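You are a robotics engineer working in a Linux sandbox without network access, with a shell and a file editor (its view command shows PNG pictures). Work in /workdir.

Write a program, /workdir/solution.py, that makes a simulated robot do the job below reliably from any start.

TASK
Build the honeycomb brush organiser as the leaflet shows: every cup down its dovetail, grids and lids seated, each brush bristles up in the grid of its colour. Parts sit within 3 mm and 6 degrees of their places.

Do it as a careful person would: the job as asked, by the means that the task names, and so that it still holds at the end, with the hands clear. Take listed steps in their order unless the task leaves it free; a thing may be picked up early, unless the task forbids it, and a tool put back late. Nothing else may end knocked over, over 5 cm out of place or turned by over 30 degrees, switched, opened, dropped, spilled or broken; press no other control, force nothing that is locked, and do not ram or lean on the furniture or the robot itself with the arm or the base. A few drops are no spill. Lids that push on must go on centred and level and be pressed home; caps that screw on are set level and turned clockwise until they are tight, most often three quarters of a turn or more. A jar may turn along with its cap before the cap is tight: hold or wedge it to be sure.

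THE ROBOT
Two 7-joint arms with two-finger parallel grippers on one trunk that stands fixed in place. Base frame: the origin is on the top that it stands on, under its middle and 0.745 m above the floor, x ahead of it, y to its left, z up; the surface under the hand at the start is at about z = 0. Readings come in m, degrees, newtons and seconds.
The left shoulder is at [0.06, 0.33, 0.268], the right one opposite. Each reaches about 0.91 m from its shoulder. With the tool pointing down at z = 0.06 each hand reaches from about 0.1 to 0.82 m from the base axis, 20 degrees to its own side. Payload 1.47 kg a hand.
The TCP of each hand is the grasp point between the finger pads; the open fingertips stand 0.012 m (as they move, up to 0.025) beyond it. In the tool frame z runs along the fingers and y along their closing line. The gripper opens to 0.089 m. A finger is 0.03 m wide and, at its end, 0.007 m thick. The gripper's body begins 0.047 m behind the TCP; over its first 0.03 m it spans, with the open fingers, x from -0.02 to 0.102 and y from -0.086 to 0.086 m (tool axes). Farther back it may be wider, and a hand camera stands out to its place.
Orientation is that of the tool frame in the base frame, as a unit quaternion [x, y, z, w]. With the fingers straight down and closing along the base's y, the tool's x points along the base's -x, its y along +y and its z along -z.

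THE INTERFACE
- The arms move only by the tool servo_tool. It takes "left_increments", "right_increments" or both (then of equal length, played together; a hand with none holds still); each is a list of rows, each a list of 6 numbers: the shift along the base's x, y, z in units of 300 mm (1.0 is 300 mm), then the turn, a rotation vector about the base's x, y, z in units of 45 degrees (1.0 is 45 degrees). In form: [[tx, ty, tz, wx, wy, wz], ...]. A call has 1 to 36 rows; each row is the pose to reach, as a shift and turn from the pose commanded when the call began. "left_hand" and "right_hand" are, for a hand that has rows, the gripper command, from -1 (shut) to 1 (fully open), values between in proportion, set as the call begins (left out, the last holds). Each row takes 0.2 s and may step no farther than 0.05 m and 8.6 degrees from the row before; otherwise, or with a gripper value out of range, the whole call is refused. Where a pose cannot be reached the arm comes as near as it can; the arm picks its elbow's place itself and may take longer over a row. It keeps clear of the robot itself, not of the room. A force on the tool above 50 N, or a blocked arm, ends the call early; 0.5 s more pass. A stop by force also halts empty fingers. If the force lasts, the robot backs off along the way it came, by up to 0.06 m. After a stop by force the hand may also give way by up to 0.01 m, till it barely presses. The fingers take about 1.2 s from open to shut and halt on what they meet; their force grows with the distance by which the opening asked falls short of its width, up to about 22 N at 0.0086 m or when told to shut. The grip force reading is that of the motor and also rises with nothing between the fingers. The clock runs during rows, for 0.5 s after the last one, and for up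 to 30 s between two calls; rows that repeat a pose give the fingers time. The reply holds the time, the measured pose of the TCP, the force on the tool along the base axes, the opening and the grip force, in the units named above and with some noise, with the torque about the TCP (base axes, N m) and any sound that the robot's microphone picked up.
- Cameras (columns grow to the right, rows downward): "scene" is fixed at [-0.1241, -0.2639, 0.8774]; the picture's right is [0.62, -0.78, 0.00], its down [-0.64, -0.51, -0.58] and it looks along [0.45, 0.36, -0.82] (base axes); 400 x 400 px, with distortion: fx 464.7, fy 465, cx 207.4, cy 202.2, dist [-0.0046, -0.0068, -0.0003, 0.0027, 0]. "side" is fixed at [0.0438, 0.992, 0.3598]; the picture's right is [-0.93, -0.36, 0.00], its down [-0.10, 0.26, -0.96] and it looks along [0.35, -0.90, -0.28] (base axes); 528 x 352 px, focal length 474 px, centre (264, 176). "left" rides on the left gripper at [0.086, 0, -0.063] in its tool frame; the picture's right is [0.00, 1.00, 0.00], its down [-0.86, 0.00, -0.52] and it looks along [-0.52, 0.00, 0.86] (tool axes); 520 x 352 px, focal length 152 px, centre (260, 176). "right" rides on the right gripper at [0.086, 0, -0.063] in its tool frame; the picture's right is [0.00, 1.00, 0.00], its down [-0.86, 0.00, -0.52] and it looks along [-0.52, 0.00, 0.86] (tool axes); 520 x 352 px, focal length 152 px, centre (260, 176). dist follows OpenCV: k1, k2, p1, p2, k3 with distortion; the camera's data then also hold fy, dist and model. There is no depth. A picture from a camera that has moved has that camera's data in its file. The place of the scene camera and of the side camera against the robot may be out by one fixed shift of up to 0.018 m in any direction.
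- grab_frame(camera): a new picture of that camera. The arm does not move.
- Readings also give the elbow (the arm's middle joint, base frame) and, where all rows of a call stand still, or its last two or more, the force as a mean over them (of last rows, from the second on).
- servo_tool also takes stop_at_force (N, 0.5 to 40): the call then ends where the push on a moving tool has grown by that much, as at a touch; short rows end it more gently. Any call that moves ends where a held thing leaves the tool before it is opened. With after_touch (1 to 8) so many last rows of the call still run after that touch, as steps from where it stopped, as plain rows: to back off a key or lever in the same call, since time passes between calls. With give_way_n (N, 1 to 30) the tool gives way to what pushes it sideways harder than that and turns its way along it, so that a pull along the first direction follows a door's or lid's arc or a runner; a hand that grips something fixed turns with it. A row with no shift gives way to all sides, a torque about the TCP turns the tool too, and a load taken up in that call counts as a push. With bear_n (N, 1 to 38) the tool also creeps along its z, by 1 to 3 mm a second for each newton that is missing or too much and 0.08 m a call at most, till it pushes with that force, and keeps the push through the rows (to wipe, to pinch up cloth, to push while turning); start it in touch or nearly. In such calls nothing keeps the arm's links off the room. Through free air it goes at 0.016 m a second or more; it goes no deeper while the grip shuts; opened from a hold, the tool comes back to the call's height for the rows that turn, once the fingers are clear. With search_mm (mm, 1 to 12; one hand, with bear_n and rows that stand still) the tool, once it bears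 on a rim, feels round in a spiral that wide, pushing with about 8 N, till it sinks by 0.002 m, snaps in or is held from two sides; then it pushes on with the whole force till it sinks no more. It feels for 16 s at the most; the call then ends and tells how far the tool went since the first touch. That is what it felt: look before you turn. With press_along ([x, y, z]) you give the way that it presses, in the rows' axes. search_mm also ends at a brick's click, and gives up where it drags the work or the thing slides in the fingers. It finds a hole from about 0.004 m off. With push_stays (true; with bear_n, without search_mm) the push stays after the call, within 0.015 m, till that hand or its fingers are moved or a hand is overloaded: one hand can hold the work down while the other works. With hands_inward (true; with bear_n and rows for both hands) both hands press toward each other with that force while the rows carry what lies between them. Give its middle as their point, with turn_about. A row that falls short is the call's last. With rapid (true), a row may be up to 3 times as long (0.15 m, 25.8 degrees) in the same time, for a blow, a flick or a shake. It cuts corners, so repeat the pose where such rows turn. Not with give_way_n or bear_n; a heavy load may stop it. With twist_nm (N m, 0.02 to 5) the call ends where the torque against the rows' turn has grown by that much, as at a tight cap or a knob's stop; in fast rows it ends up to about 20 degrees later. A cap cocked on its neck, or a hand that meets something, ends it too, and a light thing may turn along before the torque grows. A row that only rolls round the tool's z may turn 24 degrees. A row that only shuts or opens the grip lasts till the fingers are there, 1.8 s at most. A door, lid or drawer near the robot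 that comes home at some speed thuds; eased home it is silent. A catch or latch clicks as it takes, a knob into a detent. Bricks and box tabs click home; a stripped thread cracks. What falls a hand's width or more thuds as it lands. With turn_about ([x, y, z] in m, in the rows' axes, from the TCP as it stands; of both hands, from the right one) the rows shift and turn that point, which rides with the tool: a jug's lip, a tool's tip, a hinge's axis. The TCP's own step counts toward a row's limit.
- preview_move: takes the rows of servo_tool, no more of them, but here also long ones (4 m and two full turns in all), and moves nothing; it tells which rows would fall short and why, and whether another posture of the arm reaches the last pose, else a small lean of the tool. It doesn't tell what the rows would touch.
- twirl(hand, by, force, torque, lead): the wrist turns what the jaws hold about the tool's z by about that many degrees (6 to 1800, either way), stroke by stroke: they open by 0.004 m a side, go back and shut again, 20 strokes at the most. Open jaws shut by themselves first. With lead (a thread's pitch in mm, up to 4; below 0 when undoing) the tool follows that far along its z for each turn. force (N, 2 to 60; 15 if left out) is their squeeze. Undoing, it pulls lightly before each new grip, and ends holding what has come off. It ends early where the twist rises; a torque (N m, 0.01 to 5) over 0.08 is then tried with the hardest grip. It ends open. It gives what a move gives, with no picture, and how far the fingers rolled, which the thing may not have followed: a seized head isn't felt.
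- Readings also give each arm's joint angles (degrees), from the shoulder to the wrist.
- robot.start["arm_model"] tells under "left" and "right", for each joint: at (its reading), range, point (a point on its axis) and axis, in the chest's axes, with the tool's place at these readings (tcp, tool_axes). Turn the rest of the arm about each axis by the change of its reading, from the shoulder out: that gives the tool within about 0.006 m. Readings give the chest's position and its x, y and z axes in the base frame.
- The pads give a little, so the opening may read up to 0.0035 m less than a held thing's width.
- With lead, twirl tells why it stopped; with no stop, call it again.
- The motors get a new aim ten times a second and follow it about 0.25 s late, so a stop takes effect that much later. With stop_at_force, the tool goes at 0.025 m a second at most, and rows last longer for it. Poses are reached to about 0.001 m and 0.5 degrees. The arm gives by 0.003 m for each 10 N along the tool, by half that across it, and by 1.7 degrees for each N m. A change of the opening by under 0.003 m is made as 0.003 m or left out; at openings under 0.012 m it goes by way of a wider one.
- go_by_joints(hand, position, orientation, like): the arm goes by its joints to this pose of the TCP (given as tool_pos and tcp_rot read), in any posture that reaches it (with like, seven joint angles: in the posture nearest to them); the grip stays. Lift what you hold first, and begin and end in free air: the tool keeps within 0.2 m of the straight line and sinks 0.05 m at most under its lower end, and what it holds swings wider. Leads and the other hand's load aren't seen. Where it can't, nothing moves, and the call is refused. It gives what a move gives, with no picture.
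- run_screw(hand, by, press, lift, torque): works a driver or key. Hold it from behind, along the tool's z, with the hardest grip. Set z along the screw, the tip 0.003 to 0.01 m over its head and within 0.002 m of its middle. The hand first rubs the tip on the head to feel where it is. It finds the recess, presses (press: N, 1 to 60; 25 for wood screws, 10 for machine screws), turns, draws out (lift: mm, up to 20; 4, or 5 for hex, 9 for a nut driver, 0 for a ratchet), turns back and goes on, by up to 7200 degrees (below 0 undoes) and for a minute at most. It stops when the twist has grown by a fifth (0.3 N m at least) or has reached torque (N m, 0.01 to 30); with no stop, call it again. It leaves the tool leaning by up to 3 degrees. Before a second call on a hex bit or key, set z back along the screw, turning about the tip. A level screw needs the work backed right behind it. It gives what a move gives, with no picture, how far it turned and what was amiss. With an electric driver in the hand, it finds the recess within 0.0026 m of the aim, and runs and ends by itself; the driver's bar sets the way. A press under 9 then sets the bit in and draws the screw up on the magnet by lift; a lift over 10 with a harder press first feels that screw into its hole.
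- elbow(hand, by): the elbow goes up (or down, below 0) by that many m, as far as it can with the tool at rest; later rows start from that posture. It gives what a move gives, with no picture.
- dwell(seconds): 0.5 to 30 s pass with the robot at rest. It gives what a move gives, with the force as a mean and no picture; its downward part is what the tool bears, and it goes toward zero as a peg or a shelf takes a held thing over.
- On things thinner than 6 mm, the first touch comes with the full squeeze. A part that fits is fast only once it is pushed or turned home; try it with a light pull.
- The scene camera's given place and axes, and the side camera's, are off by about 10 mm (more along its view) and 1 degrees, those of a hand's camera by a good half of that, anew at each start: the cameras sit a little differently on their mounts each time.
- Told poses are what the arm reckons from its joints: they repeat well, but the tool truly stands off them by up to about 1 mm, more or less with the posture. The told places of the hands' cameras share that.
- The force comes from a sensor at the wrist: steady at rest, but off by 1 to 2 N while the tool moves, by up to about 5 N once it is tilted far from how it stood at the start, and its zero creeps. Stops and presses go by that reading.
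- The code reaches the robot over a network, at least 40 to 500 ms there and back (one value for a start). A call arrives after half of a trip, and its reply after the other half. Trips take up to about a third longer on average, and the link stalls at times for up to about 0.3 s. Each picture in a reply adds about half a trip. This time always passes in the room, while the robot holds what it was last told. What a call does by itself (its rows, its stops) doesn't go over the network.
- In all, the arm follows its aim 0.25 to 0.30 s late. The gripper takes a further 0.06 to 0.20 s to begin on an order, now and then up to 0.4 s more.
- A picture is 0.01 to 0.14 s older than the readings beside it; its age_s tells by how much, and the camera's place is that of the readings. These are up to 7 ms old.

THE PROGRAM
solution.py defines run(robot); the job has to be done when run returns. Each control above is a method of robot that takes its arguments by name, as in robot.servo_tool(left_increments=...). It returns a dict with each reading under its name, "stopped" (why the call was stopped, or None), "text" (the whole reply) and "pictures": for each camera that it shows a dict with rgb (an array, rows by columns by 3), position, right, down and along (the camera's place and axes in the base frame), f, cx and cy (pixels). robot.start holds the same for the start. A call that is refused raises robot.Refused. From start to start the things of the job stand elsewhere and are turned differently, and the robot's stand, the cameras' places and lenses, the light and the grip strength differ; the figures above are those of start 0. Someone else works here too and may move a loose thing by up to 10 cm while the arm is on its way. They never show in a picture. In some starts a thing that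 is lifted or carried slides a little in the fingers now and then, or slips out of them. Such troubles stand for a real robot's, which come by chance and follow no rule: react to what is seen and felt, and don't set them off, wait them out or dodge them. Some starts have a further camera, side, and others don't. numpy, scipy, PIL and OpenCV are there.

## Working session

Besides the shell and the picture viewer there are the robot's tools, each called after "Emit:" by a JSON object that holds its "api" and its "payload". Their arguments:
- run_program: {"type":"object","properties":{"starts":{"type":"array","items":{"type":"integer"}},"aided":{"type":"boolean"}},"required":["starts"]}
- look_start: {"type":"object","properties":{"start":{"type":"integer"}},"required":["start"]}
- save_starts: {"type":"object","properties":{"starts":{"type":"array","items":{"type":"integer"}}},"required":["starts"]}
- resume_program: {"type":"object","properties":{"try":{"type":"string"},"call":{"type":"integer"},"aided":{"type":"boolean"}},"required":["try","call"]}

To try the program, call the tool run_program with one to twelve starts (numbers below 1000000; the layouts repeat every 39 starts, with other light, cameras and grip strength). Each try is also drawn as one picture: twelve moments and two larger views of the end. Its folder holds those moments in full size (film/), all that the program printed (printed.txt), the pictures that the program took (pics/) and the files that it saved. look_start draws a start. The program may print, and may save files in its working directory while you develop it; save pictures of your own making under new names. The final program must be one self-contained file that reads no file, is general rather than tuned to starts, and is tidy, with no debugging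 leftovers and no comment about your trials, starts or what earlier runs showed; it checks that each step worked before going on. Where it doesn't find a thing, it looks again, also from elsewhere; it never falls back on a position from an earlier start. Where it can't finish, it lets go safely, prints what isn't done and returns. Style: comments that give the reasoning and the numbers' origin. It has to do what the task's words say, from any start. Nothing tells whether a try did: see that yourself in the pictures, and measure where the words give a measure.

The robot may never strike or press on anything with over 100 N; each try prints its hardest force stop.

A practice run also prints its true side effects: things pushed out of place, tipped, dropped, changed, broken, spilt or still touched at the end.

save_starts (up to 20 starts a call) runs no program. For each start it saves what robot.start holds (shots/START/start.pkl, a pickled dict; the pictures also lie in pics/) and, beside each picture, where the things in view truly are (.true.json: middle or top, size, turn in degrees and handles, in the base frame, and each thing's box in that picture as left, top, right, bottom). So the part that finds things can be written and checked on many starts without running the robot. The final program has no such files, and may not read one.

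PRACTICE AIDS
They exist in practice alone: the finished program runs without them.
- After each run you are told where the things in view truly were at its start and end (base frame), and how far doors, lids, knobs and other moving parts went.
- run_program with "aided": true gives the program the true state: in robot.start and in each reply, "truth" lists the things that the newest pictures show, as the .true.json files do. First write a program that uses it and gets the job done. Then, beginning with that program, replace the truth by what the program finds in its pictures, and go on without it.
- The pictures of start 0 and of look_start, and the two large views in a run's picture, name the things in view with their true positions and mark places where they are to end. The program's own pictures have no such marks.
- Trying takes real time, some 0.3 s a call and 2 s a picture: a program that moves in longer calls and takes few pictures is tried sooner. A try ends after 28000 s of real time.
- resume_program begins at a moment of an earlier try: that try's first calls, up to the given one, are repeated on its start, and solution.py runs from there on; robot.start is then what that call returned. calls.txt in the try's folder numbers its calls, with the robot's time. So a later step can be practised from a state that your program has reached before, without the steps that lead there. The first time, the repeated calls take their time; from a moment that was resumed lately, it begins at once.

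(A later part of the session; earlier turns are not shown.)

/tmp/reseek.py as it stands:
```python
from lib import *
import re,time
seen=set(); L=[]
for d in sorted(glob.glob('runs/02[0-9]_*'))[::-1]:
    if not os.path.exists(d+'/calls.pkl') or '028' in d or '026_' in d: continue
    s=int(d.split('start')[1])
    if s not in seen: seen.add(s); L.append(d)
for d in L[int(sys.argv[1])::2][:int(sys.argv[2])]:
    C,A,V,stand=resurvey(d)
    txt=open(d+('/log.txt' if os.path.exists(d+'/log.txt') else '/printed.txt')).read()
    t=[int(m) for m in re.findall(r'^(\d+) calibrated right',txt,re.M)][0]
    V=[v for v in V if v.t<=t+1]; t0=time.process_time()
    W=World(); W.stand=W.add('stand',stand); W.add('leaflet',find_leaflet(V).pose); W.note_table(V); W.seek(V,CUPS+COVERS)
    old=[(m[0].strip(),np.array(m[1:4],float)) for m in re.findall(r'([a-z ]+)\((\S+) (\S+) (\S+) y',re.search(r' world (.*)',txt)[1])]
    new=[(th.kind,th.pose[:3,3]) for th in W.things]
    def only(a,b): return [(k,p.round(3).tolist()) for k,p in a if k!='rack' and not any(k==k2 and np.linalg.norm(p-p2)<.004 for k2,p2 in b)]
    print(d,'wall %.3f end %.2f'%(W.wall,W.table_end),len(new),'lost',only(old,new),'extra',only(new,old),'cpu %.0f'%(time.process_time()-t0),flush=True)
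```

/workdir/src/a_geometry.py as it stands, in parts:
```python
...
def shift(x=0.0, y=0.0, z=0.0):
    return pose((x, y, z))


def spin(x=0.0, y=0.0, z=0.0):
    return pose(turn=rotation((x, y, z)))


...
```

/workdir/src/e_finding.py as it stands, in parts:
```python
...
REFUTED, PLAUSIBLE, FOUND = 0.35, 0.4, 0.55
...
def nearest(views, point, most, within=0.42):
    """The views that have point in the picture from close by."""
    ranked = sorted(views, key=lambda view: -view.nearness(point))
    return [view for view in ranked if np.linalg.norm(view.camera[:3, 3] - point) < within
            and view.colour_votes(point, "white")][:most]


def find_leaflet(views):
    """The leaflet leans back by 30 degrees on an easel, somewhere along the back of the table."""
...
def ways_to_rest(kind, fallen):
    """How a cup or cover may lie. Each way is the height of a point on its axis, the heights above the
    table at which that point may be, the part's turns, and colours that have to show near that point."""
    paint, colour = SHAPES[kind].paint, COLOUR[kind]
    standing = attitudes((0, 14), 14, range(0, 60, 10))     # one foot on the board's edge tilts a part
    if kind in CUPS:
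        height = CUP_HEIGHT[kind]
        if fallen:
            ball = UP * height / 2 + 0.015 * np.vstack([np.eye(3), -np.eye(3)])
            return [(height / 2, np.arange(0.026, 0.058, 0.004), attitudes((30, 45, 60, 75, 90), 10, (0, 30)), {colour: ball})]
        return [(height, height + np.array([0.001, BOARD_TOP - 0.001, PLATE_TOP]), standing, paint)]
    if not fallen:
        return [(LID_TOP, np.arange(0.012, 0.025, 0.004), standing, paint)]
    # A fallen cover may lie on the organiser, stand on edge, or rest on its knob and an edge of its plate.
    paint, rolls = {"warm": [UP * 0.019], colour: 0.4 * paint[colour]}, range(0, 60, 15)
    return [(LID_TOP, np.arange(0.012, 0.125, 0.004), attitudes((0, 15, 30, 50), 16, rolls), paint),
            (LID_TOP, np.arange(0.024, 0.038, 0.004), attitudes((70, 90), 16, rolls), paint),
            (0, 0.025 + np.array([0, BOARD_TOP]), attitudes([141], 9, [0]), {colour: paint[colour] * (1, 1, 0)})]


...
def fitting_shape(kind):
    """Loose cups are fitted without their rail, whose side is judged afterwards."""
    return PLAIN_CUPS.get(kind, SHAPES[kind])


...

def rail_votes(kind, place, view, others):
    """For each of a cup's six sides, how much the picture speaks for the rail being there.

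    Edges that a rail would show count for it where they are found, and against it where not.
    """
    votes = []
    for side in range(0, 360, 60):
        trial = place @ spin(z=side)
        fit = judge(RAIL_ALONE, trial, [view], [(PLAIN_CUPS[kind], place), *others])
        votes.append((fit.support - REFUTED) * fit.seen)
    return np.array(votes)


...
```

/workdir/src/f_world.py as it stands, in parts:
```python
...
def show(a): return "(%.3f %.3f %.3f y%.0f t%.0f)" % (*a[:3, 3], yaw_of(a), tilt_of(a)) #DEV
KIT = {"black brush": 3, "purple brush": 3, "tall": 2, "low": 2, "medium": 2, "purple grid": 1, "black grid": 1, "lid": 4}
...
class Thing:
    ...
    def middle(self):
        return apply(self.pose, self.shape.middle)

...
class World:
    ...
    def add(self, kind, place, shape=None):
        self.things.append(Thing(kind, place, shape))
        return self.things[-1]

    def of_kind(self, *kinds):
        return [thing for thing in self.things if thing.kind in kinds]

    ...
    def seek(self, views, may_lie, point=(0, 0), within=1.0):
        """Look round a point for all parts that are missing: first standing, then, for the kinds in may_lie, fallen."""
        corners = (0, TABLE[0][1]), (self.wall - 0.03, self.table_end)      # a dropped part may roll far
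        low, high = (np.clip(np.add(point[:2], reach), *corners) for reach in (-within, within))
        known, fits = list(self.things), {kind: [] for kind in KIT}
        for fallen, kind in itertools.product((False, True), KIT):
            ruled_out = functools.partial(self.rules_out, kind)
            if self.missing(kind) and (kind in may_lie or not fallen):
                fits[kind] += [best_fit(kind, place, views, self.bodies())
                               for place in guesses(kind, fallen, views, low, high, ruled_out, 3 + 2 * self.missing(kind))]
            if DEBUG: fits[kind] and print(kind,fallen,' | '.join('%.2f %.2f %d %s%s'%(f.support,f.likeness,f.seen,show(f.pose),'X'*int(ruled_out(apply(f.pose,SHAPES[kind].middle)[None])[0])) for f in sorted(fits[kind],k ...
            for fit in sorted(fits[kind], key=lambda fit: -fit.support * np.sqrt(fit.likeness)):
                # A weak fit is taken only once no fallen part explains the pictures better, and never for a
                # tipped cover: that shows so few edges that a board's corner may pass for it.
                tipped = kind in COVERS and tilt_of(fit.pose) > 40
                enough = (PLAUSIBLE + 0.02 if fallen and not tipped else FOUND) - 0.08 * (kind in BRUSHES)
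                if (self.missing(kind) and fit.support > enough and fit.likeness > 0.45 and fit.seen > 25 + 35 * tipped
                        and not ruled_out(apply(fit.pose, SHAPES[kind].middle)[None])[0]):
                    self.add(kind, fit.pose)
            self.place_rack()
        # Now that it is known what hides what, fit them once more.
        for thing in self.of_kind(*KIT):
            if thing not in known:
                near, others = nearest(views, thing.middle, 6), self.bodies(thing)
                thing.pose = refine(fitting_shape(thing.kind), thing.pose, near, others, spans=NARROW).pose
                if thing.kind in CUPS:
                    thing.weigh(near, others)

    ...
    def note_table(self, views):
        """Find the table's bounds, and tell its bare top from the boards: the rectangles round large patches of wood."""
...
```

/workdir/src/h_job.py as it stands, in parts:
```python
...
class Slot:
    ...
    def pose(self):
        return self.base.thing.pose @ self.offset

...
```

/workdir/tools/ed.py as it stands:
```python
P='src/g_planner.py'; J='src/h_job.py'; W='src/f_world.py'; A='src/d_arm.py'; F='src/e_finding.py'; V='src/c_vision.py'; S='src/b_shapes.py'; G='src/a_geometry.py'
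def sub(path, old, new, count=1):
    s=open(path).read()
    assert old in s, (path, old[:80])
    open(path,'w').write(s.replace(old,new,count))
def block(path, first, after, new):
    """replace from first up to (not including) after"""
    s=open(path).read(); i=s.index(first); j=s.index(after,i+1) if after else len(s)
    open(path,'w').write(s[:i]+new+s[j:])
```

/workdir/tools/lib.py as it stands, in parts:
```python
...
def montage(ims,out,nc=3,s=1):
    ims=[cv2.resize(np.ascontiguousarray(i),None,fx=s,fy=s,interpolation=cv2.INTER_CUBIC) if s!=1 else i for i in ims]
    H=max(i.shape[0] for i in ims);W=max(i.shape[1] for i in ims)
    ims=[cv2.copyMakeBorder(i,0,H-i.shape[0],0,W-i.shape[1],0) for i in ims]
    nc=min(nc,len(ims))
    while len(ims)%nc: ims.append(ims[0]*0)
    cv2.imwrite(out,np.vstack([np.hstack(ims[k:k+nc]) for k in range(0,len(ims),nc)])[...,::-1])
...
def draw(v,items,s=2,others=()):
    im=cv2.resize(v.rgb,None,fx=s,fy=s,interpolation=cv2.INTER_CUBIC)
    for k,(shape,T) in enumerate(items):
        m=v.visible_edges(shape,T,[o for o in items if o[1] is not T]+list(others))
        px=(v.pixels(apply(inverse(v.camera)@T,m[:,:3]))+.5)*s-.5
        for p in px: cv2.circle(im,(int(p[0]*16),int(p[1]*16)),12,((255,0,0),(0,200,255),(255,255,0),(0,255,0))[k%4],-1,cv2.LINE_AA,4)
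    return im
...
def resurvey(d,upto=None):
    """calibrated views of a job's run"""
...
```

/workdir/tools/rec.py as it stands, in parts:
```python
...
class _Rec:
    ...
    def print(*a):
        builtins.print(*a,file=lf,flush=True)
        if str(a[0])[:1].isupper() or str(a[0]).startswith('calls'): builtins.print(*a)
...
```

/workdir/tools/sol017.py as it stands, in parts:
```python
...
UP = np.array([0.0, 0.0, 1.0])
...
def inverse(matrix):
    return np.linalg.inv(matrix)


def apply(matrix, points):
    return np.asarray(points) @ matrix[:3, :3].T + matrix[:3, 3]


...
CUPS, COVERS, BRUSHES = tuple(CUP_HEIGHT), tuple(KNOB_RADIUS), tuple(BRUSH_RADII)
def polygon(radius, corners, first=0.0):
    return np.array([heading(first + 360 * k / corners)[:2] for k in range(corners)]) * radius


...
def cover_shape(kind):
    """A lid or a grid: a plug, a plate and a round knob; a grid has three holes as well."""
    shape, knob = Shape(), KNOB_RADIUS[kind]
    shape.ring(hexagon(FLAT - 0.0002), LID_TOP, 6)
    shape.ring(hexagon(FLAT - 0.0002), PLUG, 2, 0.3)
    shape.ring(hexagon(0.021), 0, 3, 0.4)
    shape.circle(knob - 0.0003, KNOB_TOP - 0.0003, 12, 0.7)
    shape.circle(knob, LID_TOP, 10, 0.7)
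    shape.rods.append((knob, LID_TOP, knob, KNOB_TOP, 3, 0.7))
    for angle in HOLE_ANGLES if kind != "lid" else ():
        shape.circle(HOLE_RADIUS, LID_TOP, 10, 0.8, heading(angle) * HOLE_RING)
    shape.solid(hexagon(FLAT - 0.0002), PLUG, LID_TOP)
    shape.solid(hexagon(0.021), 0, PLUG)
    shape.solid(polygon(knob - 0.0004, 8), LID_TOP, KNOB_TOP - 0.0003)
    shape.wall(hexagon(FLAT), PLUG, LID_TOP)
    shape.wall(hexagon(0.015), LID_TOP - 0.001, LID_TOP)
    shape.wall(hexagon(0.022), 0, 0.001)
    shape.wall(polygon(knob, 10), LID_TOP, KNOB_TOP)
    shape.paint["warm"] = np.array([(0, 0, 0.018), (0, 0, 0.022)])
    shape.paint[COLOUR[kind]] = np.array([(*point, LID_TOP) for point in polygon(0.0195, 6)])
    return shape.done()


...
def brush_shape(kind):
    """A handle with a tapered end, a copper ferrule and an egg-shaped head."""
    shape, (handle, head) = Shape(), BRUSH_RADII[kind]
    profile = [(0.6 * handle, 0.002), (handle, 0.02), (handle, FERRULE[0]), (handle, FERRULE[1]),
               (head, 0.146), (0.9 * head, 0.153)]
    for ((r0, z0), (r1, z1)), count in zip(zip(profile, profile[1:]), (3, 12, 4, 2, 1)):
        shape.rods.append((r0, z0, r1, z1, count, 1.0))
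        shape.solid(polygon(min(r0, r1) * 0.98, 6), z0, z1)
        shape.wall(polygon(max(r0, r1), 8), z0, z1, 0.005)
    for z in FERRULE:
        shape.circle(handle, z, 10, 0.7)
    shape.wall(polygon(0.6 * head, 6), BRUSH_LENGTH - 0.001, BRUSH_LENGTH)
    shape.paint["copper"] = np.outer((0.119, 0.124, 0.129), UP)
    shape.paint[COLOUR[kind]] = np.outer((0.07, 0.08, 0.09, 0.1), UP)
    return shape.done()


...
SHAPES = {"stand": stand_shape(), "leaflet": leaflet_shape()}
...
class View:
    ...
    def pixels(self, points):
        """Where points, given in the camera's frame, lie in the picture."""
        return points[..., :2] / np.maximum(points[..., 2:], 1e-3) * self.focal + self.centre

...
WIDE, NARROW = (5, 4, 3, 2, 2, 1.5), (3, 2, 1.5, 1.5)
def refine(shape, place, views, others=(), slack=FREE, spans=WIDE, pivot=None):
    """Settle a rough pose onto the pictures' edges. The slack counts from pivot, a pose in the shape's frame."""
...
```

View /tmp/m.png

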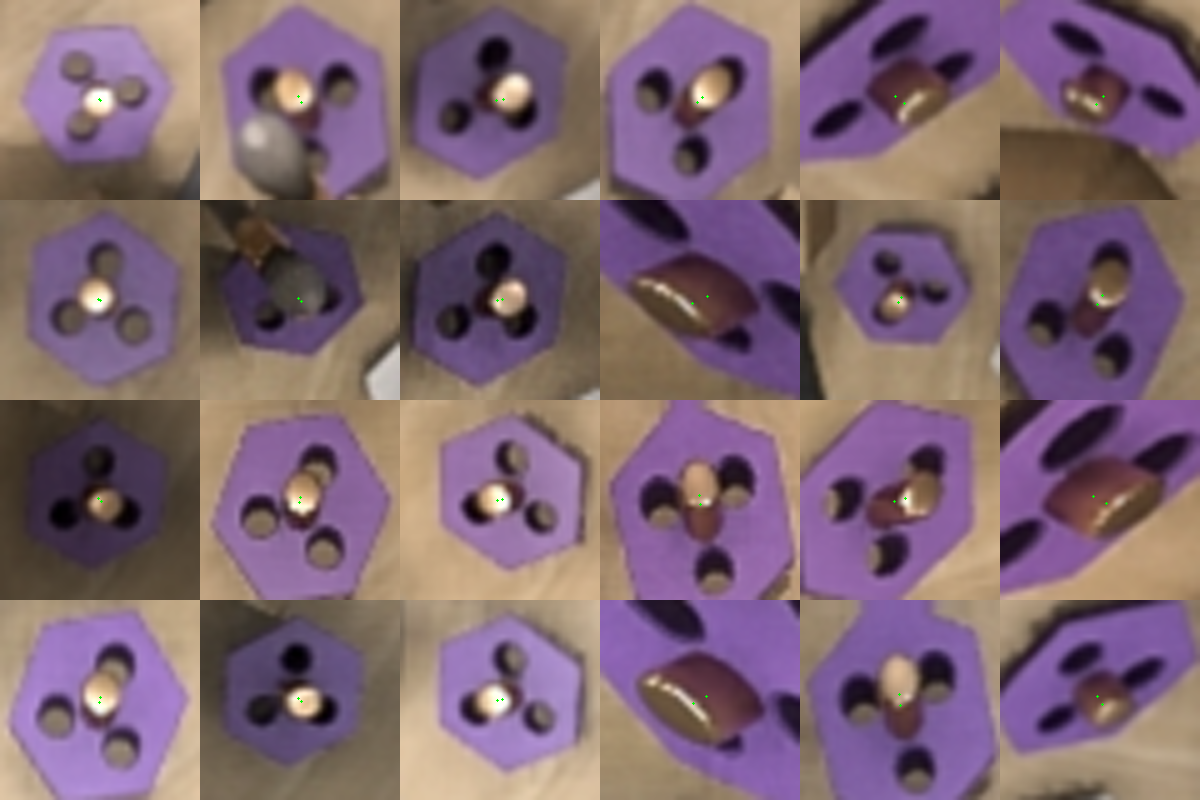

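```bash
cd /workdir && grep -n "paint\b\|paint\[" src/*.py | grep -v "^src/b_" ; ./py - <<'EOF'
from ed import *
sub(S,'''    shape.paint["warm"] = np.array([(0, 0, 0.018), (0, 0, 0.022)])
''','''    if kind != "purple grid":       # the polished knob mirrors that colour, which is telling enough by itself
        shape.paint["warm"] = np.array([(0, 0, 0.018), (0, 0, 0.022)])
''')
sub(S,'''np.outer((0.119, 0.124, 0.129), UP)''','''np.outer((0.115, 0.12, 0.125), UP)     # from above, the head hides the rest''')
sub(F,'''    paint, rolls = {"warm": [UP * 0.019], colour: 0.4 * paint[colour]}, range(0, 60, 15)
''','''    paint, rolls = {**paint, colour: 0.4 * paint[colour]}, range(0, 60, 15)
''')
EOF
cat tools/refind.py | head -40
(timeout 570 ./py /tmp/reseek.py 0 30 > /tmp/m0.txt 2>&1 & timeout 570 ./py /tmp/reseek.py 1 30 > /tmp/m1.txt 2>&1; wait); cat /tmp/m0.txt /tmp/m1.txt
```

```text
src/e_finding.py:107:    paint, colour = SHAPES[kind].paint, COLOUR[kind]
src/e_finding.py:114:        return [(height, height + np.array([0.001, BOARD_TOP - 0.001, PLATE_TOP]), standing, paint)]
src/e_finding.py:116:        return [(LID_TOP, np.arange(0.012, 0.025, 0.004), standing, paint)]
src/e_finding.py:118:    paint, rolls = {"warm": [UP * 0.019], colour: 0.4 * paint[colour]}, range(0, 60, 15)
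src/e_finding.py:119:    return [(LID_TOP, np.arange(0.012, 0.125, 0.004), attitudes((0, 15, 30, 50), 16, rolls), paint),
src/e_finding.py:120:            (LID_TOP, np.arange(0.024, 0.038, 0.004), attitudes((70, 90), 16, rolls), paint),
src/e_finding.py:121:            (0, 0.025 + np.array([0, BOARD_TOP]), attitudes([141], 9, [0]), {colour: paint[colour] * (1, 1, 0)})]
src/e_finding.py:136:    for colour, points in SHAPES[kind].paint.items():
src/e_finding.py:159:    shape, (anchor, heights, turns, paint) = fitting_shape(kind), way
src/e_finding.py:164:        for colour, points in paint.items():
from lib import *
import time
# refind.py DIR t0 t1 [table]: repeat a search with the pictures between these times
d=sys.argv[1]; t0,t1=map(float,sys.argv[2:4]); C,A,V,stand=resurvey(d); V0=[v for v in V if v.t<V[0].t+85][:22]; V=[v for v in V if t0<=v.t<=t1]
J=job_at(d,V[0].t+.01); W=J.world
W.note_table(V0)
if J.busy.held: W.things.remove(J.busy.held)
if not W.rack:
    J0=job_at(d,140); 
    if J0.world.rack: W.rack=J0.world.rack; W.things.append(W.rack)
for th in W.loose():
    if (th.kind in COVERS and tilt_of(th.pose)>45): W.things.remove(th)
import lib; lib.DEBUG=True; t=time.process_time(); old=list(W.things); print('views',len(V),'missing',[k for k in KIT if W.missing(k)])
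c=np.mean([v.camera[:2,3] for v in V],0)
if len(sys.argv)>4: W.seek(V,KIT)
else: W.seek(V,KIT,c,.15)
print('FOUND',[(th.kind,show(th.pose)) for th in W.things if th not in old],'cpu %.0f'%(time.process_time()-t))
items=[(th.shape,th.pose) for th in W.things if th not in old]
montage([draw(v,items,2)[50:600,220:820] for v in V[:4]],'v/a.png',2)
runs/029_start65 wall 0.696 end 0.71 21 lost [] extra [] cpu 36
runs/029_start61 wall 0.744 end 0.81 21 lost [] extra [] cpu 64
runs/029_start53 wall 0.744 end 0.71 21 lost [] extra [] cpu 76
runs/029_start49 wall 0.744 end 0.71 21 lost [] extra [] cpu 58
runs/029_start43 wall 0.744 end 0.81 20 lost [] extra [] cpu 53
runs/027_start38 wall 0.744 end 0.76 20 lost [] extra [] cpu 38
runs/027_start35 wall 0.740 end 0.81 21 lost [] extra [] cpu 38
runs/027_start30 wall 0.744 end 0.81 21 lost [('purple brush', [0.367, -0.11, 0.01]), ('tall', [0.271, 0.348, 0.005])] extra [('purple brush', [0.364, -0.113, 0.01]), ('tall', [0.28, 0.35, 0.005])] cpu 56
runs/027_start28 wall 0.744 end 0.81 21 lost [] extra [] cpu 43
runs/027_start26 wall 0.692 end 0.71 21 lost [] extra [] cpu 42
runs/027_start23 wall 0.744 end 0.81 20 lost [] extra [] cpu 38
runs/029_start64 wall 0.744 end 0.81 20 lost [] extra [('purple brush', [0.408, -0.156, 0.008])] cpu 56
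runs/029_start56 wall 0.744 end 0.71 21 lost [] extra [] cpu 36
runs/029_start50 wall 0.744 end 0.86 20 lost [('black brush', [0.408, -0.06, 0.009]), ('purple brush', [0.407, -0.104, 0.005])] extra [('purple brush', [0.408, -0.098, 0.009])] cpu 55
runs/029_start48 wall 0.744 end 0.81 20 lost [] extra [] cpu 55
runs/029_start104 wall 0.692 end 0.71 21 lost [] extra [] cpu 36
runs/027_start37 wall 0.744 end 0.71 21 lost [] extra [] cpu 36
runs/027_start31 wall 0.744 end 0.76 21 lost [] extra [] cpu 37
runs/027_start29 wall 0.744 end 0.81 21 lost [] extra [] cpu 50
runs/027_start27 wall 0.744 end 0.81 21 lost [] extra [] cpu 40
runs/027_start24 wall 0.744 end 0.91 21 lost [] extra [] cpu 46
runs/025_start20 wall 0.744 end 0.81 18 lost [] extra [('purple brush', [0.399, -0.165, 0.009])] cpu 43
runs/025_start18 wall 0.740 end 0.81 21 lost [] extra [] cpu 42
```

```bash
cd /workdir && grep -E "PICK tall|sight tall" runs/027_start30/printed.txt | cut -c1-160; cat > /tmp/g30.py <<'EOF'
from lib import *
import re
import lib; lib.DEBUG=True
d='runs/027_start30'
C,A,V,stand=resurvey(d)
txt=open(d+'/printed.txt').read()
t=[int(m) for m in re.findall(r'^(\d+) calibrated right',txt,re.M)][0]
V=[v for v in V if v.t<=t+1]
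W=World(); W.stand=W.add('stand',stand); W.add('leaflet',find_leaflet(V).pose); W.note_table(V); W.seek(V,CUPS+COVERS)
print([show(t.pose) for t in W.of_kind('tall')])
th=min(W.of_kind('tall'),key=lambda t:abs(t.pose[1,3]-.35))
ims=[]
for v in nearest(V,th.middle,6):
    c=v.pixels(apply(inverse(v.camera),th.middle)); im=draw(v,[(fitting_shape('tall'),th.pose)],3); ims.append(cv2.getRectSubPix(im,(420,420),tuple(map(float,c*3))))
montage(ims,'/tmp/m.png',3)
EOF
./py /tmp/g30.py | grep -E "^tall|^\[" | cut -c1-400; sed -n '/^def look_alikes/,/^def best_fit/p' src/e_finding.py
```

```text
def look_alikes(kind, place):
    """Poses that a rough search cannot tell from place."""
    if kind in CUPS:
        return [end @ spin(z=roll) for end in either_end(kind, place) for roll in range(0, 60, 15 if lies(place) else 60)]
    return [place, place @ spin(z=60)] if "grid" in kind else [place]


def best_fit(kind, place, views, others):Traceback (most recent call last):
  File "/tmp/g30.py", line 7, in <module>
    t=[int(m) for m in re.findall(r'^(\d+) calibrated right',txt,re.M)][0]
      ~~~~~~~~~~~~~~~~~~~~~~~~~~~~~~~~~~~~~~~~~~~~~~~~~~~~~~~~~~~~~~~~~^^^
IndexError: list index out of range
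```

View /tmp/m.png

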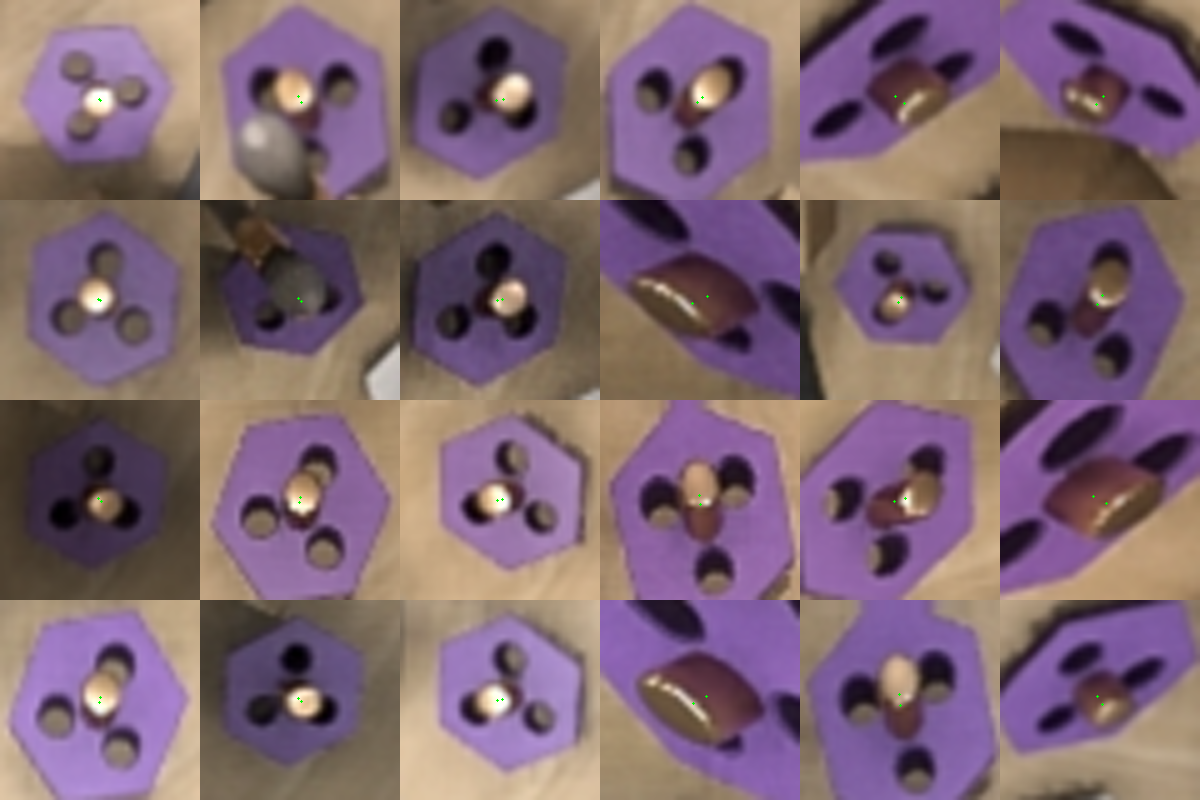

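```bash
cd /workdir && grep -E "PICK tall|sight tall" runs/027_start30/log.txt | cut -c1-160; sed -i "s#/printed.txt#/log.txt#" /tmp/g30.py; ./py /tmp/g30.py | grep -E "^tall|^\[" | cut -c1-400
```

```text
138 PICK tall (0.374 0.375 0.008 y69 t0) left grasp (-0.003 0.002 0.092 y-30 t0) cost 0.0 0.0 0.0  to (0.338 0.177 0.012 y150 t0)
143 sight tall 0.77 77 like 1.00 d(-0.1 0.6 -0.1|0.3 -0.0 -0.5)
145 sight tall 0.79 82 like 1.00 d(0.0 -0.4 0.3|-0.3 0.1 0.3)
172 PICK tall (0.271 0.348 0.005 y14 t12) left grasp (-0.003 -0.002 0.092 y30 t0) cost 0.0 0.8 0.2  to (0.338 0.229 0.012 y-150 t0)
177 sight tall 0.67 77 like 1.00 d(0.2 -0.0 0.8|0.1 0.0 0.1)
180 sight tall 0.74 82 like 1.00 d(-0.2 0.1 0.0|0.1 0.2 0.1)
tall False 0.70 0.94 407 (0.374 0.374 0.008 y9 t0) | 0.45 1.00 445 (0.280 0.350 0.005 y-108 t14) | 0.40 0.94 379 (0.373 0.375 0.004 y14 t2) | 0.38 0.97 404 (0.371 0.372 0.004 y76 t5) | 0.35 0.94 448 (0.288 0.346 0.011 y-112 t15)
tall True 0.70 0.94 407 (0.374 0.374 0.008 y9 t0)X | 0.45 1.00 445 (0.280 0.350 0.005 y-108 t14) | 0.40 0.94 379 (0.373 0.375 0.004 y14 t2)X | 0.38 0.97 404 (0.371 0.372 0.004 y76 t5)X | 0.37 0.88 463 (0.296 0.358 0.010 y-107 t24)
['(0.374 0.374 0.008 y69 t0)', '(0.280 0.350 0.005 y132 t14)']
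```

View /tmp/m.png

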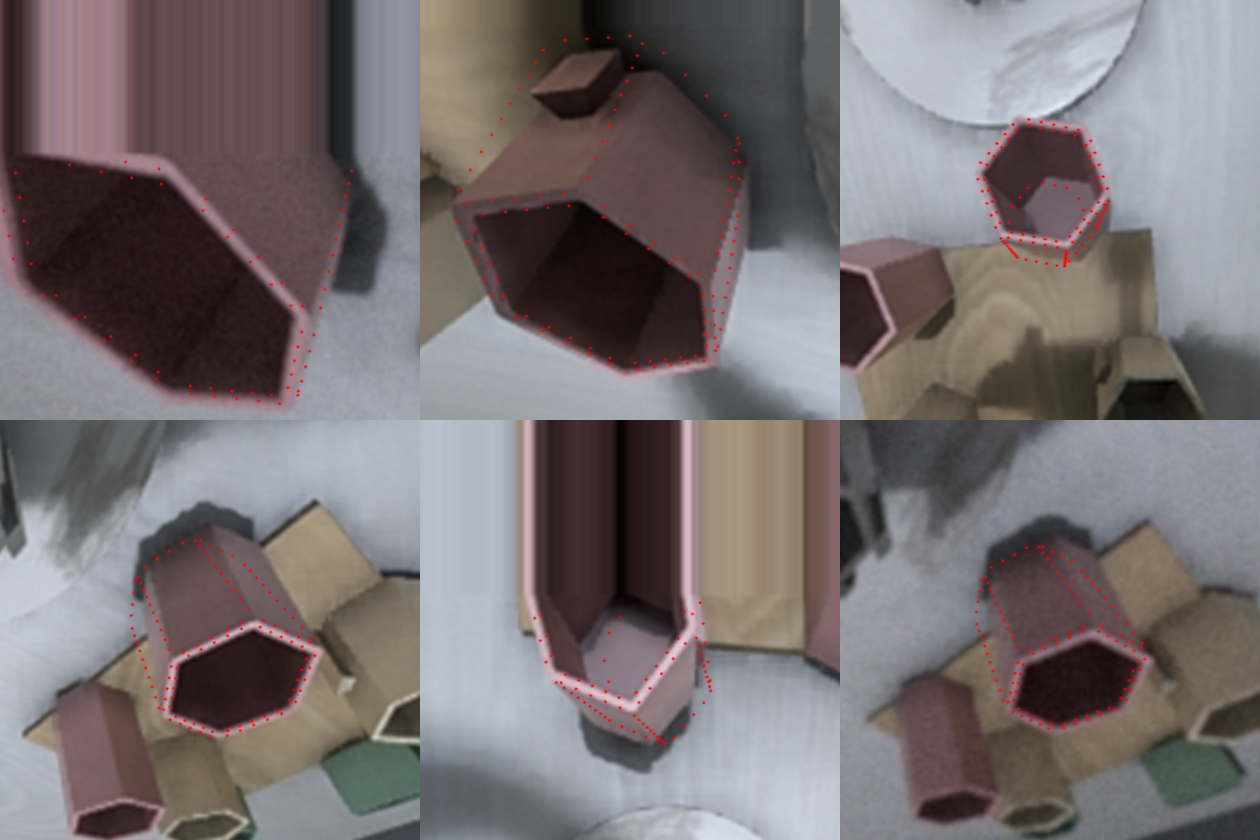

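```bash
cd /workdir && grep -n "^FOUND\|^PLAUSIBLE\|^REFUTED\|REFUTED, \|FOUND, " src/*.py; ./py - <<'EOF'
from ed import *
sub(F,'''def rail_votes(kind, place, view, others):''','''def polished(kind, place, views, others):
    """A part's pose, fitted once more. A middling fit may have stuck with only one end
    of the part right: it is tried again, swung a little about either end."""
    shape = fitting_shape(kind)
    fits = [refine(shape, place, views, others, spans=NARROW)]
    if fits[0].support < FOUND + 0.1:
        for end, lean in itertools.product((0, 2 * shape.middle[2]), polygon(0.01 / shape.reach * 30, 4)):
            fits.append(refine(shape, place @ shift(z=end) @ spin(*lean) @ shift(z=-end), views, others))
    return max(fits, key=lambda fit: fit.support + 0.03 * (fit is fits[0])).pose


def rail_votes(kind, place, view, others):''')
sub(W,'''                thing.pose = refine(fitting_shape(thing.kind), thing.pose, near, others, spans=NARROW).pose
                if thing.kind in CUPS:''','''                thing.pose = polished(thing.kind, thing.pose, near, others)
                if thing.kind in CUPS:''')
EOF
sed -n 1,107p src/a_geometry.py | grep -n -A6 "def spin\|def polygon"; ./py -c "
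from lib import *
for k in KIT: print(k,SHAPES[k].reach,SHAPES[k].middle, 0.3/SHAPES[k].reach)"; ./py /tmp/g30.py | grep -E "^\[" | cut -c1-400
```

```text
src/e_finding.py:10:REFUTED, PLAUSIBLE, FOUND = 0.35, 0.4, 0.55
58:def spin(x=0.0, y=0.0, z=0.0):
59-    return pose(turn=rotation((x, y, z)))
60-
61-
62-def nudge(six):
63-    """A small motion: three shifts in millimetres, then a rotation vector."""
64-    return pose(np.asarray(six[:3]) / 1000, rotation(six[3:6]))
black brush 0.07913381072588378 [0.    0.    0.081] 3.7910470536947534
purple brush 0.07914568844858197 [0.    0.    0.081] 3.7904781154932894
tall 0.056131185627955514 [0.003 0.    0.046] 5.344622541708585
low 0.040133651715237674 [0.003 0.    0.024] 7.475023756338076
medium 0.04753640710024265 [0.003 0.    0.035] 6.310952347899861
purple grid 0.029786742017212958 [0.    0.    0.013] 10.07159493396888
black grid 0.029786742017212958 [0.    0.    0.013] 10.07159493396888
lid 0.029786742017212958 [0.    0.    0.013] 10.07159493396888
['(0.374 0.374 0.008 y69 t0)', '(0.271 0.348 0.005 y14 t12)']
```

```bash
cd /workdir && ./py - <<'EOF'
from ed import *
sub(F,'''it is tried again, swung a little about either end."""''','''it is tried again, with either end swung aside by 10 mm."""''')
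sub(F,'''polygon(0.01 / shape.reach * 30, 4)''','''polygon(np.degrees(0.005 / shape.reach), 4)''')
EOF
sed -i 's/for d in L\[int(sys.argv\[1\])::2\]\[:int(sys.argv\[2\])\]:/for d in L[int(sys.argv[1])::2][int(sys.argv[3]):int(sys.argv[2])]:/' /tmp/reseek.py
(timeout 1500 ./py /tmp/reseek.py 0 30 0 > /tmp/m0.txt 2>&1 & timeout 1500 ./py /tmp/reseek.py 1 30 0 > /tmp/m1.txt 2>&1; wait); cat /tmp/m0.txt /tmp/m1.txt | grep -v "lost \[\] extra \[\]"
```

```text
Still running in the background as job /tmp/bash_jobs.1000/1cf87a6e83f5 (pid 15456).
```

```bash
cd /workdir && grep -nE -B14 -A3 "Setback" runs/029_start49/log.txt | grep -vE "travel|hub|whole" | cut -c1-190 | head -120
```

```text
185-345 seated? low 0.60 48 d(0.8 -0.8 -0.2|0.2 0.1 1.7) home 0.65 d(1.7 2.2 -0.0|-0.0 0.0 0.2)
186-345 rail after [0, 0, 1, -1, 0, -1] mouth 12
187-345 PICK lid (0.250 -0.081 0.008 y32 t2) left grasp (0.000 0.000 0.039 y-30 t0) cost 0.0 0.0 1.0  to (0.163 0.119 0.051 y47 t0)
189-353 sight lid 0.81 37 like 1.00 d(-0.1 0.8 0.5|0.3 1.3 -0.1)
190-355 sight lid 0.59 47 like 1.00 d(0.7 -0.9 1.0|-0.4 1.3 -0.4)
191-358 down d(-0.1 -0.4 0.5|0.2 -0.1 -0.3) [-0.4  0.2  0.1]
192-360 grip 0.0149 [-0.4  0.2  0.1]
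194-364   free 0.50 > 0.63 34 d(1.4 0.8 -0.6|-0.0 -13.7 -0.6)
195-364 slid
196-364 held lid d(-4.3 0.9 -1.3|-0.0 -13.7 -0.6) 
198-364 base 0.58 38 d(-0.0 0.3 -0.0|0.0 -0.0 0.7) 
199:Setback: the part or its place has shifted.
201-368   free 0.47 > 0.56 39 d(0.1 0.5 0.7|0.1 14.5 0.3)
202-368 held lid d(0.3 0.4 -0.2|0.0 -0.2 -0.7) 
204-368 base 0.59 33 d(-0.4 -0.3 0.0|0.0 0.0 -0.6) 
205-370   free 0.48 > 0.61 38 d(-5.1 0.7 4.1|-0.1 16.6 -0.5)
206-370 slid
207-370 held lid d(1.6 0.7 4.3|-0.1 16.6 -0.5) 
209-370 base 0.61 27 d(0.1 -0.1 0.0|0.0 0.0 0.2) 
210:Setback: the part or its place has shifted.
212-377   free 0.69 > 0.69 39 d(0.3 0.2 -0.3|-0.1 0.5 -0.8)
213-377 held lid d(0.3 0.3 -0.1|-0.1 0.3 -0.9) 
--
343-563 lower 5 d(1.7 -1.0 7.2|0.1 -0.3 -0.0) [-0.3  0.3  0.1]
344-564 lower 10 d(2.3 -1.2 7.2|-0.1 -0.6 -0.0) [-0.1  0.4  0.7]
345-567 entry [-2.3  1.9 -0. ] d(-2.2 2.6 0.7|-0.3 -0.0 -0.0) [-0.2  0.3 -0.3]
346-568 lower 5 d(-1.4 1.6 8.8|-0.3 -0.0 -0.0) [-0.3  0.1  0.5]
347-570 lower 10 d(-1.5 1.6 8.7|-0.3 -0.0 -0.0) [0.  0.2 0.6]
348-572 entry [0.5 3.  0. ] d(0.6 3.1 0.7|0.2 0.1 -0.0) [-0.3  0.3 -0.4]
349-574 lower 5 d(-0.3 2.7 8.8|0.2 0.2 -0.0) [-0.3  0.5  0.3]
350-575 lower 10 d(0.2 1.9 8.6|0.2 0.1 -0.0) [-0.3 -0.1  0.5]
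351-578 entry [-0.5 -3.   0. ] d(0.4 -3.2 -0.2|0.2 0.1 -0.0) [-0.4  0.4 -0.1]
352-579 lower 5 d(0.9 -3.0 7.5|-0.1 -0.1 0.1) [-0.4  0.3 -0.2]
353-580 lower 10 d(0.4 -3.1 7.0|-0.1 -0.2 -0.0) [-0.6  0.4  0.8]
354-583 entry [ 2.3 -1.9  0. ] d(2.5 -2.2 -0.4|0.2 0.2 0.1) [-0.3  0.4 -0.1]
355-585 lower 5 d(2.9 -2.4 7.0|0.2 0.1 0.1) [-0.5  0.3  0.7]
356-586 lower 10 d(3.6 -2.6 7.1|0.2 0.1 0.1) [-0.4  0.2  0.9]
357:Setback: the purple grid does not find its way in.
359-590   free 0.66 > 0.70 43 d(-1.4 1.4 -1.3|0.0 -0.2 -7.2)
360-590 held purple grid d(-2.0 1.4 -0.4|-0.1 -0.4 -6.8) 
--
363-591   free 0.48 > 0.56 38 d(-2.9 0.0 0.4|0.5 -14.4 -5.4)
364-591 held purple grid d(-0.4 1.0 -0.2|-0.2 -0.3 1.6) 
366-591 base 0.53 52 d(-0.2 -0.4 0.0|-0.0 0.0 -0.2) 
367-593   free 0.48 > 0.67 43 d(-2.4 1.2 0.0|-0.2 -1.5 -6.3)
368-593 slid
369-593 held purple grid d(-3.0 1.3 0.0|-0.2 -1.5 -6.3) 
372-593 base 0.54 55 d(-0.0 0.6 -0.0|0.0 0.0 0.0) 
373-594   free 0.69 > 0.69 44 d(0.5 0.3 -0.8|0.0 -0.2 -1.1)
374-594 held purple grid d(0.1 0.3 -0.2|0.0 -0.4 -1.1) 
376-594 base 0.54 54 d(0.2 0.4 0.0|-0.0 -0.0 0.3) 
377:Setback: the part or its place has shifted.
379-598   free 0.71 > 0.75 44 d(0.7 0.4 -1.3|0.0 1.4 -0.8)
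380-598 held purple grid d(0.5 0.4 -0.4|0.0 0.3 -0.8) 
```

```bash
cd /workdir && sed -n '/^def fit_held(/,/^def fit_held_brush/p' src/e_finding.py; sed -n 312,343p runs/029_start49/log.txt | cut -c1-170; sed -n 378,392p runs/029_start49/log.txt | cut -c1-170;  grep -E -B12 "not between" runs/029_start61/log.txt | cut -c1-170
```

```text
def fit_held(shape, view, tool, roll):
    """Fit a cup or cover that was taken with the tool at this pose in its frame. Tells also whether it has slid.

    A knob lets its cover turn by roll degrees or so.
    """
    expected, pads = view.tool @ inverse(tool), tool @ shift(z=0.015)

    def best_of(starts):
        fits = [refine(shape, start, [view], (), (2, 0.7, 2, 0.7, 5, roll), WIDE + NARROW, pads) for start in starts]
        return max(fits, key=lambda fit: fit.support * min(fit.seen, 30), default=Fit(expected, 0, 0))

    fit = refine(shape, expected, [view], (), (1.7, 0.7, 0.7, 0.7, 1.5, roll), WIDE, pads)
    slid = best_of(lifted(expected @ pads @ nudge((along, 0, 0, 0, pivot, 0)) @ inverse(pads), -drop)     # by its weight
                   for along, drop, pivot in itertools.product((-5, 0, 5), (0, 0.005, 0.01, 0.015), (-12, 0, 12)))
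    log("  free", "%.2f > %.2f %d" % (fit.support, slid.support, slid.seen), diff(inverse(view.tool) @ expected @ pads, inverse(view.tool) @ slid.pose @ pads)) #DEV
    if max(fit.support, slid.support) < FOUND - 0.1:
        knocked = best_of(knocked_poses(shape, view, expected, pads))
        log("  wide", "%.2f %d" % (knocked.support, knocked.seen), diff(inverse(view.tool) @ expected @ pads, inverse(view.tool) @ knocked.pose @ pads)) #DEV
        slid = knocked if knocked.support > FOUND and knocked.seen > 30 else slid   # among so many, only a good fit counts
    return (slid, True) if slid.support > max(fit.support + 0.1, PLAUSIBLE) else (fit, False)


def tones_along(view, place, heights, aside=0.0):
    """The picture's tones at these heights of a rod, or that far beside it."""
    across = unit(np.cross(place[:3, 2], view.camera[:3, 3] - place[:3, 3]))
    return view.tones_at(apply(place, np.outer(heights, UP)) + aside * across)


def ferrule_shift(view, place):
    """By how much a held brush's ferrule begins higher than its pose says: where the colour turns warm."""
    heights = FERRULE[0] + np.arange(-0.035, 0.015, 0.00025)
    red, _, blue = sum(tones_along(view, place, heights, aside) for aside in (-0.0025, 0, 0.0025)).T
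    seen = heights[20 + np.convolve((red - blue) / (red + blue), np.repeat([1, -1], 20), "valid").argmax()]
    eye = apply(inverse(place), view.camera[:3, 3])
    return seen + (eye[2] - seen) * HANDLE / np.hypot(*eye[:2]) - FERRULE[0]    # that edge is on the rod's near side


def tip_shift(view, place):
    """The same for the handle's end; or None if it does not stand out from all that is round it."""
    heights = np.arange(0.08, -0.05, -0.00025)
    tones = [tones_along(view, place, heights, aside) for aside in (0, -0.0065, 0.0065)]
    core, left, right = np.linalg.norm(tones - np.median(tones[0][heights > 0.05], axis=0), axis=2)
    # Against the handle's own tone, its shading stays under 30, a grid of its colour under 65, the table near 120.
    first = np.argmax((core > 32) & (heights < 0.05))
    contrast = core[first:first + 20].max()
    if not first or contrast < 65:
        return None
    end = first - 8 + np.argmax(core[first - 8:] > contrast / 2)
    if min(np.median(side[end - 32:end]) for side in (left, right)) < 65:
        return None
    return heights[end] + 0.0005    # a rounded end, seen aslant, looks half a millimetre longer


def fit_held_brush(shape, view, tool):
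513 hub 0.63 51 d(0.2 -0.2 -0.0|-0.0 0.0 0.0)
513 base 0.57 54 d(0.2 3.3 0.0|-0.0 -0.0 -0.5) 
514   free 0.63 > 0.70 46 d(-0.9 1.2 0.7|-0.3 -3.7 0.1)
514 held purple grid d(-0.7 1.3 0.0|-0.4 -0.1 0.9) 
514 hub 0.61 56 d(0.2 -0.3 -0.0|0.0 0.0 0.4)
514 base 0.59 57 d(-0.0 -0.1 0.0|0.0 -0.0 -0.1) 
519 entry [0. 0. 0.] d(-0.1 0.2 0.7|0.1 -0.3 0.1) [-0.2  0.2  0. ]
520 lower 5 d(0.3 -0.5 8.5|0.1 -0.3 0.1) [-0.7  0.4  0.9]
521 lower 10 d(0.3 0.0 8.2|0.1 -0.3 0.1) [-0.5  0.4  0.7]
524 entry [-0.6  1.6  0. ] d(-0.5 0.8 0.1|-0.1 0.1 0.1) [-0.4  0.3 -0.2]
525 lower 5 d(-0.1 0.7 8.5|-0.1 0.1 0.1) [-0.2  0.1 -0.2]
526 lower 10 d(0.5 0.4 7.6|0.0 -0.1 0.1) [-0.4  0.8  1.5]
528 entry [ 0.6 -1.6  0. ] d(0.8 -1.4 -0.1|0.0 -0.1 -0.0) [-0.3  0.5 -0.3]
530 lower 5 d(0.7 -1.6 9.0|-0.1 -0.1 -0.0) [-1.   0.4 -0.2]
531 lower 10 d(0.8 -2.1 7.5|0.1 -0.3 -0.2) [-1.2  0.5  0.9]
534 entry [-1.2  3.2  0. ] d(-0.6 2.4 0.6|-0.1 0.3 -0.2) [-0.2  0.2 -0.1]
535 lower 5 d(-0.6 2.2 8.5|-0.1 0.3 -0.2) [-0.4  0.2  0.4]
536 lower 10 d(-0.7 2.5 8.5|-0.1 0.3 -0.2) [-0.7  0.2  0.9]
540 entry [ 1.2 -3.2  0. ] d(1.1 -3.2 -0.3|-0.1 0.3 -0.0) [-0.4  0.3 -0.1]
541 lower 5 d(1.7 -3.9 10.3|-0.1 0.3 -0.0) [-0.4  0.2  0. ]
542 lower 10 d(2.4 -3.7 7.8|-0.1 0.3 -0.0) [-0.4  0.3  0.4]
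545 entry [-1.7  0.3 -0. ] d(-1.7 -0.1 0.4|0.4 0.3 -0.1) [-0.3  0.3 -0.3]
546 lower 5 d(-1.7 0.5 7.5|0.4 0.3 -0.0) [-0.5  0.5  0.4]
548 lower 10 d(-0.9 -0.2 6.8|0.2 -0.1 -0.0) [-0.5  0.4  0.8]
550 entry [1.1 1.4 0. ] d(1.1 1.0 -0.3|-0.3 -0.2 -0.0) [-0.3  0.3 -0.3]
552 lower 5 d(1.5 1.1 7.8|-0.3 -0.2 -0.0) [-0.2  0.4  0.9]
553 lower 10 d(1.6 0.4 7.5|-0.4 -0.5 -0.0) [-0.5  0.2  0.4]
556 entry [-1.1 -1.4  0. ] d(-1.1 -1.3 0.9|-0.2 0.2 -0.0) [-0.2  0.4 -0.3]
557 lower 5 d(-0.7 -1.8 7.1|-0.2 0.2 -0.0) [-0.6  0.7  1. ]
558 lower 10 d(-0.5 -2.0 7.1|-0.2 0.2 -0.0) [-0.6  0.5  0.4]
561 entry [ 1.7 -0.3  0. ] d(2.1 -1.2 -0.1|0.1 -0.3 -0.0) [-0.3  0.3 -0.1]
563 lower 5 d(1.7 -1.0 7.2|0.1 -0.3 -0.0) [-0.3  0.3  0.1]
596 travel left (0.267 0.096 0.186 y120 t178) [48, -30, 0, 153, 1, 56, -31] 1
598   free 0.71 > 0.75 44 d(0.7 0.4 -1.3|0.0 1.4 -0.8)
598 held purple grid d(0.5 0.4 -0.4|0.0 0.3 -0.8) 
598 hub 0.71 61 d(0.0 0.5 -0.0|-0.0 -0.0 -0.5)
598 base 0.52 56 d(0.2 -0.1 0.0|-0.0 0.0 0.5) 
599   free 0.67 > 0.70 44 d(0.6 0.3 -0.9|-0.0 -0.2 -1.1)
599 held purple grid d(0.2 0.3 -0.4|-0.0 -0.2 -0.8) 
599 hub 0.69 57 d(0.2 -0.1 -0.0|-0.0 0.0 0.1)
599 base 0.54 53 d(0.5 3.0 -0.0|0.0 0.0 -1.2) 
600   free 0.62 > 0.67 44 d(1.0 0.3 -1.4|-0.0 -0.6 -1.5)
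600 held purple grid d(0.4 0.3 -0.4|-0.0 0.0 -1.2) 
600 hub 0.67 63 d(-0.2 0.2 -0.0|-0.0 0.0 -0.2)
600 base 0.57 55 d(-0.1 -0.0 0.0|-0.0 0.0 -0.2) 
604 entry [0. 0. 0.] d(0.1 0.6 -0.0|0.1 0.3 -0.2) [-0.2  0.3 -0.2]
606 lower 5 d(0.0 0.2 7.4|-0.1 -0.3 -0.2) [-0.5  0.4  1.6]
719 base 0.61 28 d(-0.1 0.3 0.0|0.0 -0.0 0.0) 
724 entry [0. 0. 0.] d(0.2 0.6 -0.8|0.2 0.2 -0.1) [-0.7  0.4 -0.1]
726 lower 5 d(1.4 0.2 1.8|-0.0 -0.1 -0.2) [ 0.8 -2.  -0.2]
726 lower 12 d(1.8 0.0 0.3|0.1 -0.2 0.0) [-0.5  0.1  8.8]
732 hub 0.74 83 d(-0.0 -0.1 0.0|-0.0 0.0 -0.0)
732 seated? lid 0.64 41 d(0.7 0.8 1.6|-1.1 -0.4 -0.3) home 0.63 d(-0.6 0.4 -0.0|0.0 -0.0 0.1)
732 PICK purple grid (0.314 0.007 0.007 y-6 t0) left grasp (0.000 -0.000 0.039 y-90 t0) cost 0.0 0.0 0.3  to (0.409 0.185 0.095 y30 t0)
732 travel left (0.314 0.007 0.218 y104 t180) [52, -11, 0, 130, 0, 60, -44] 1
736 sight purple grid 0.57 54 like 1.00 d(-1.2 -0.0 -0.5|-0.5 0.2 0.8)
738 sight purple grid 0.60 69 like 1.00 d(0.7 0.0 1.2|-0.2 1.6 -0.9)
742 down d(0.2 -0.4 0.3|-0.0 -0.1 0.0) [-0.8  0.6  0.4]
743 grip 0.0000 [-0.8  0.4  0.4]
Setback: the purple grid is not between the fingers.
```

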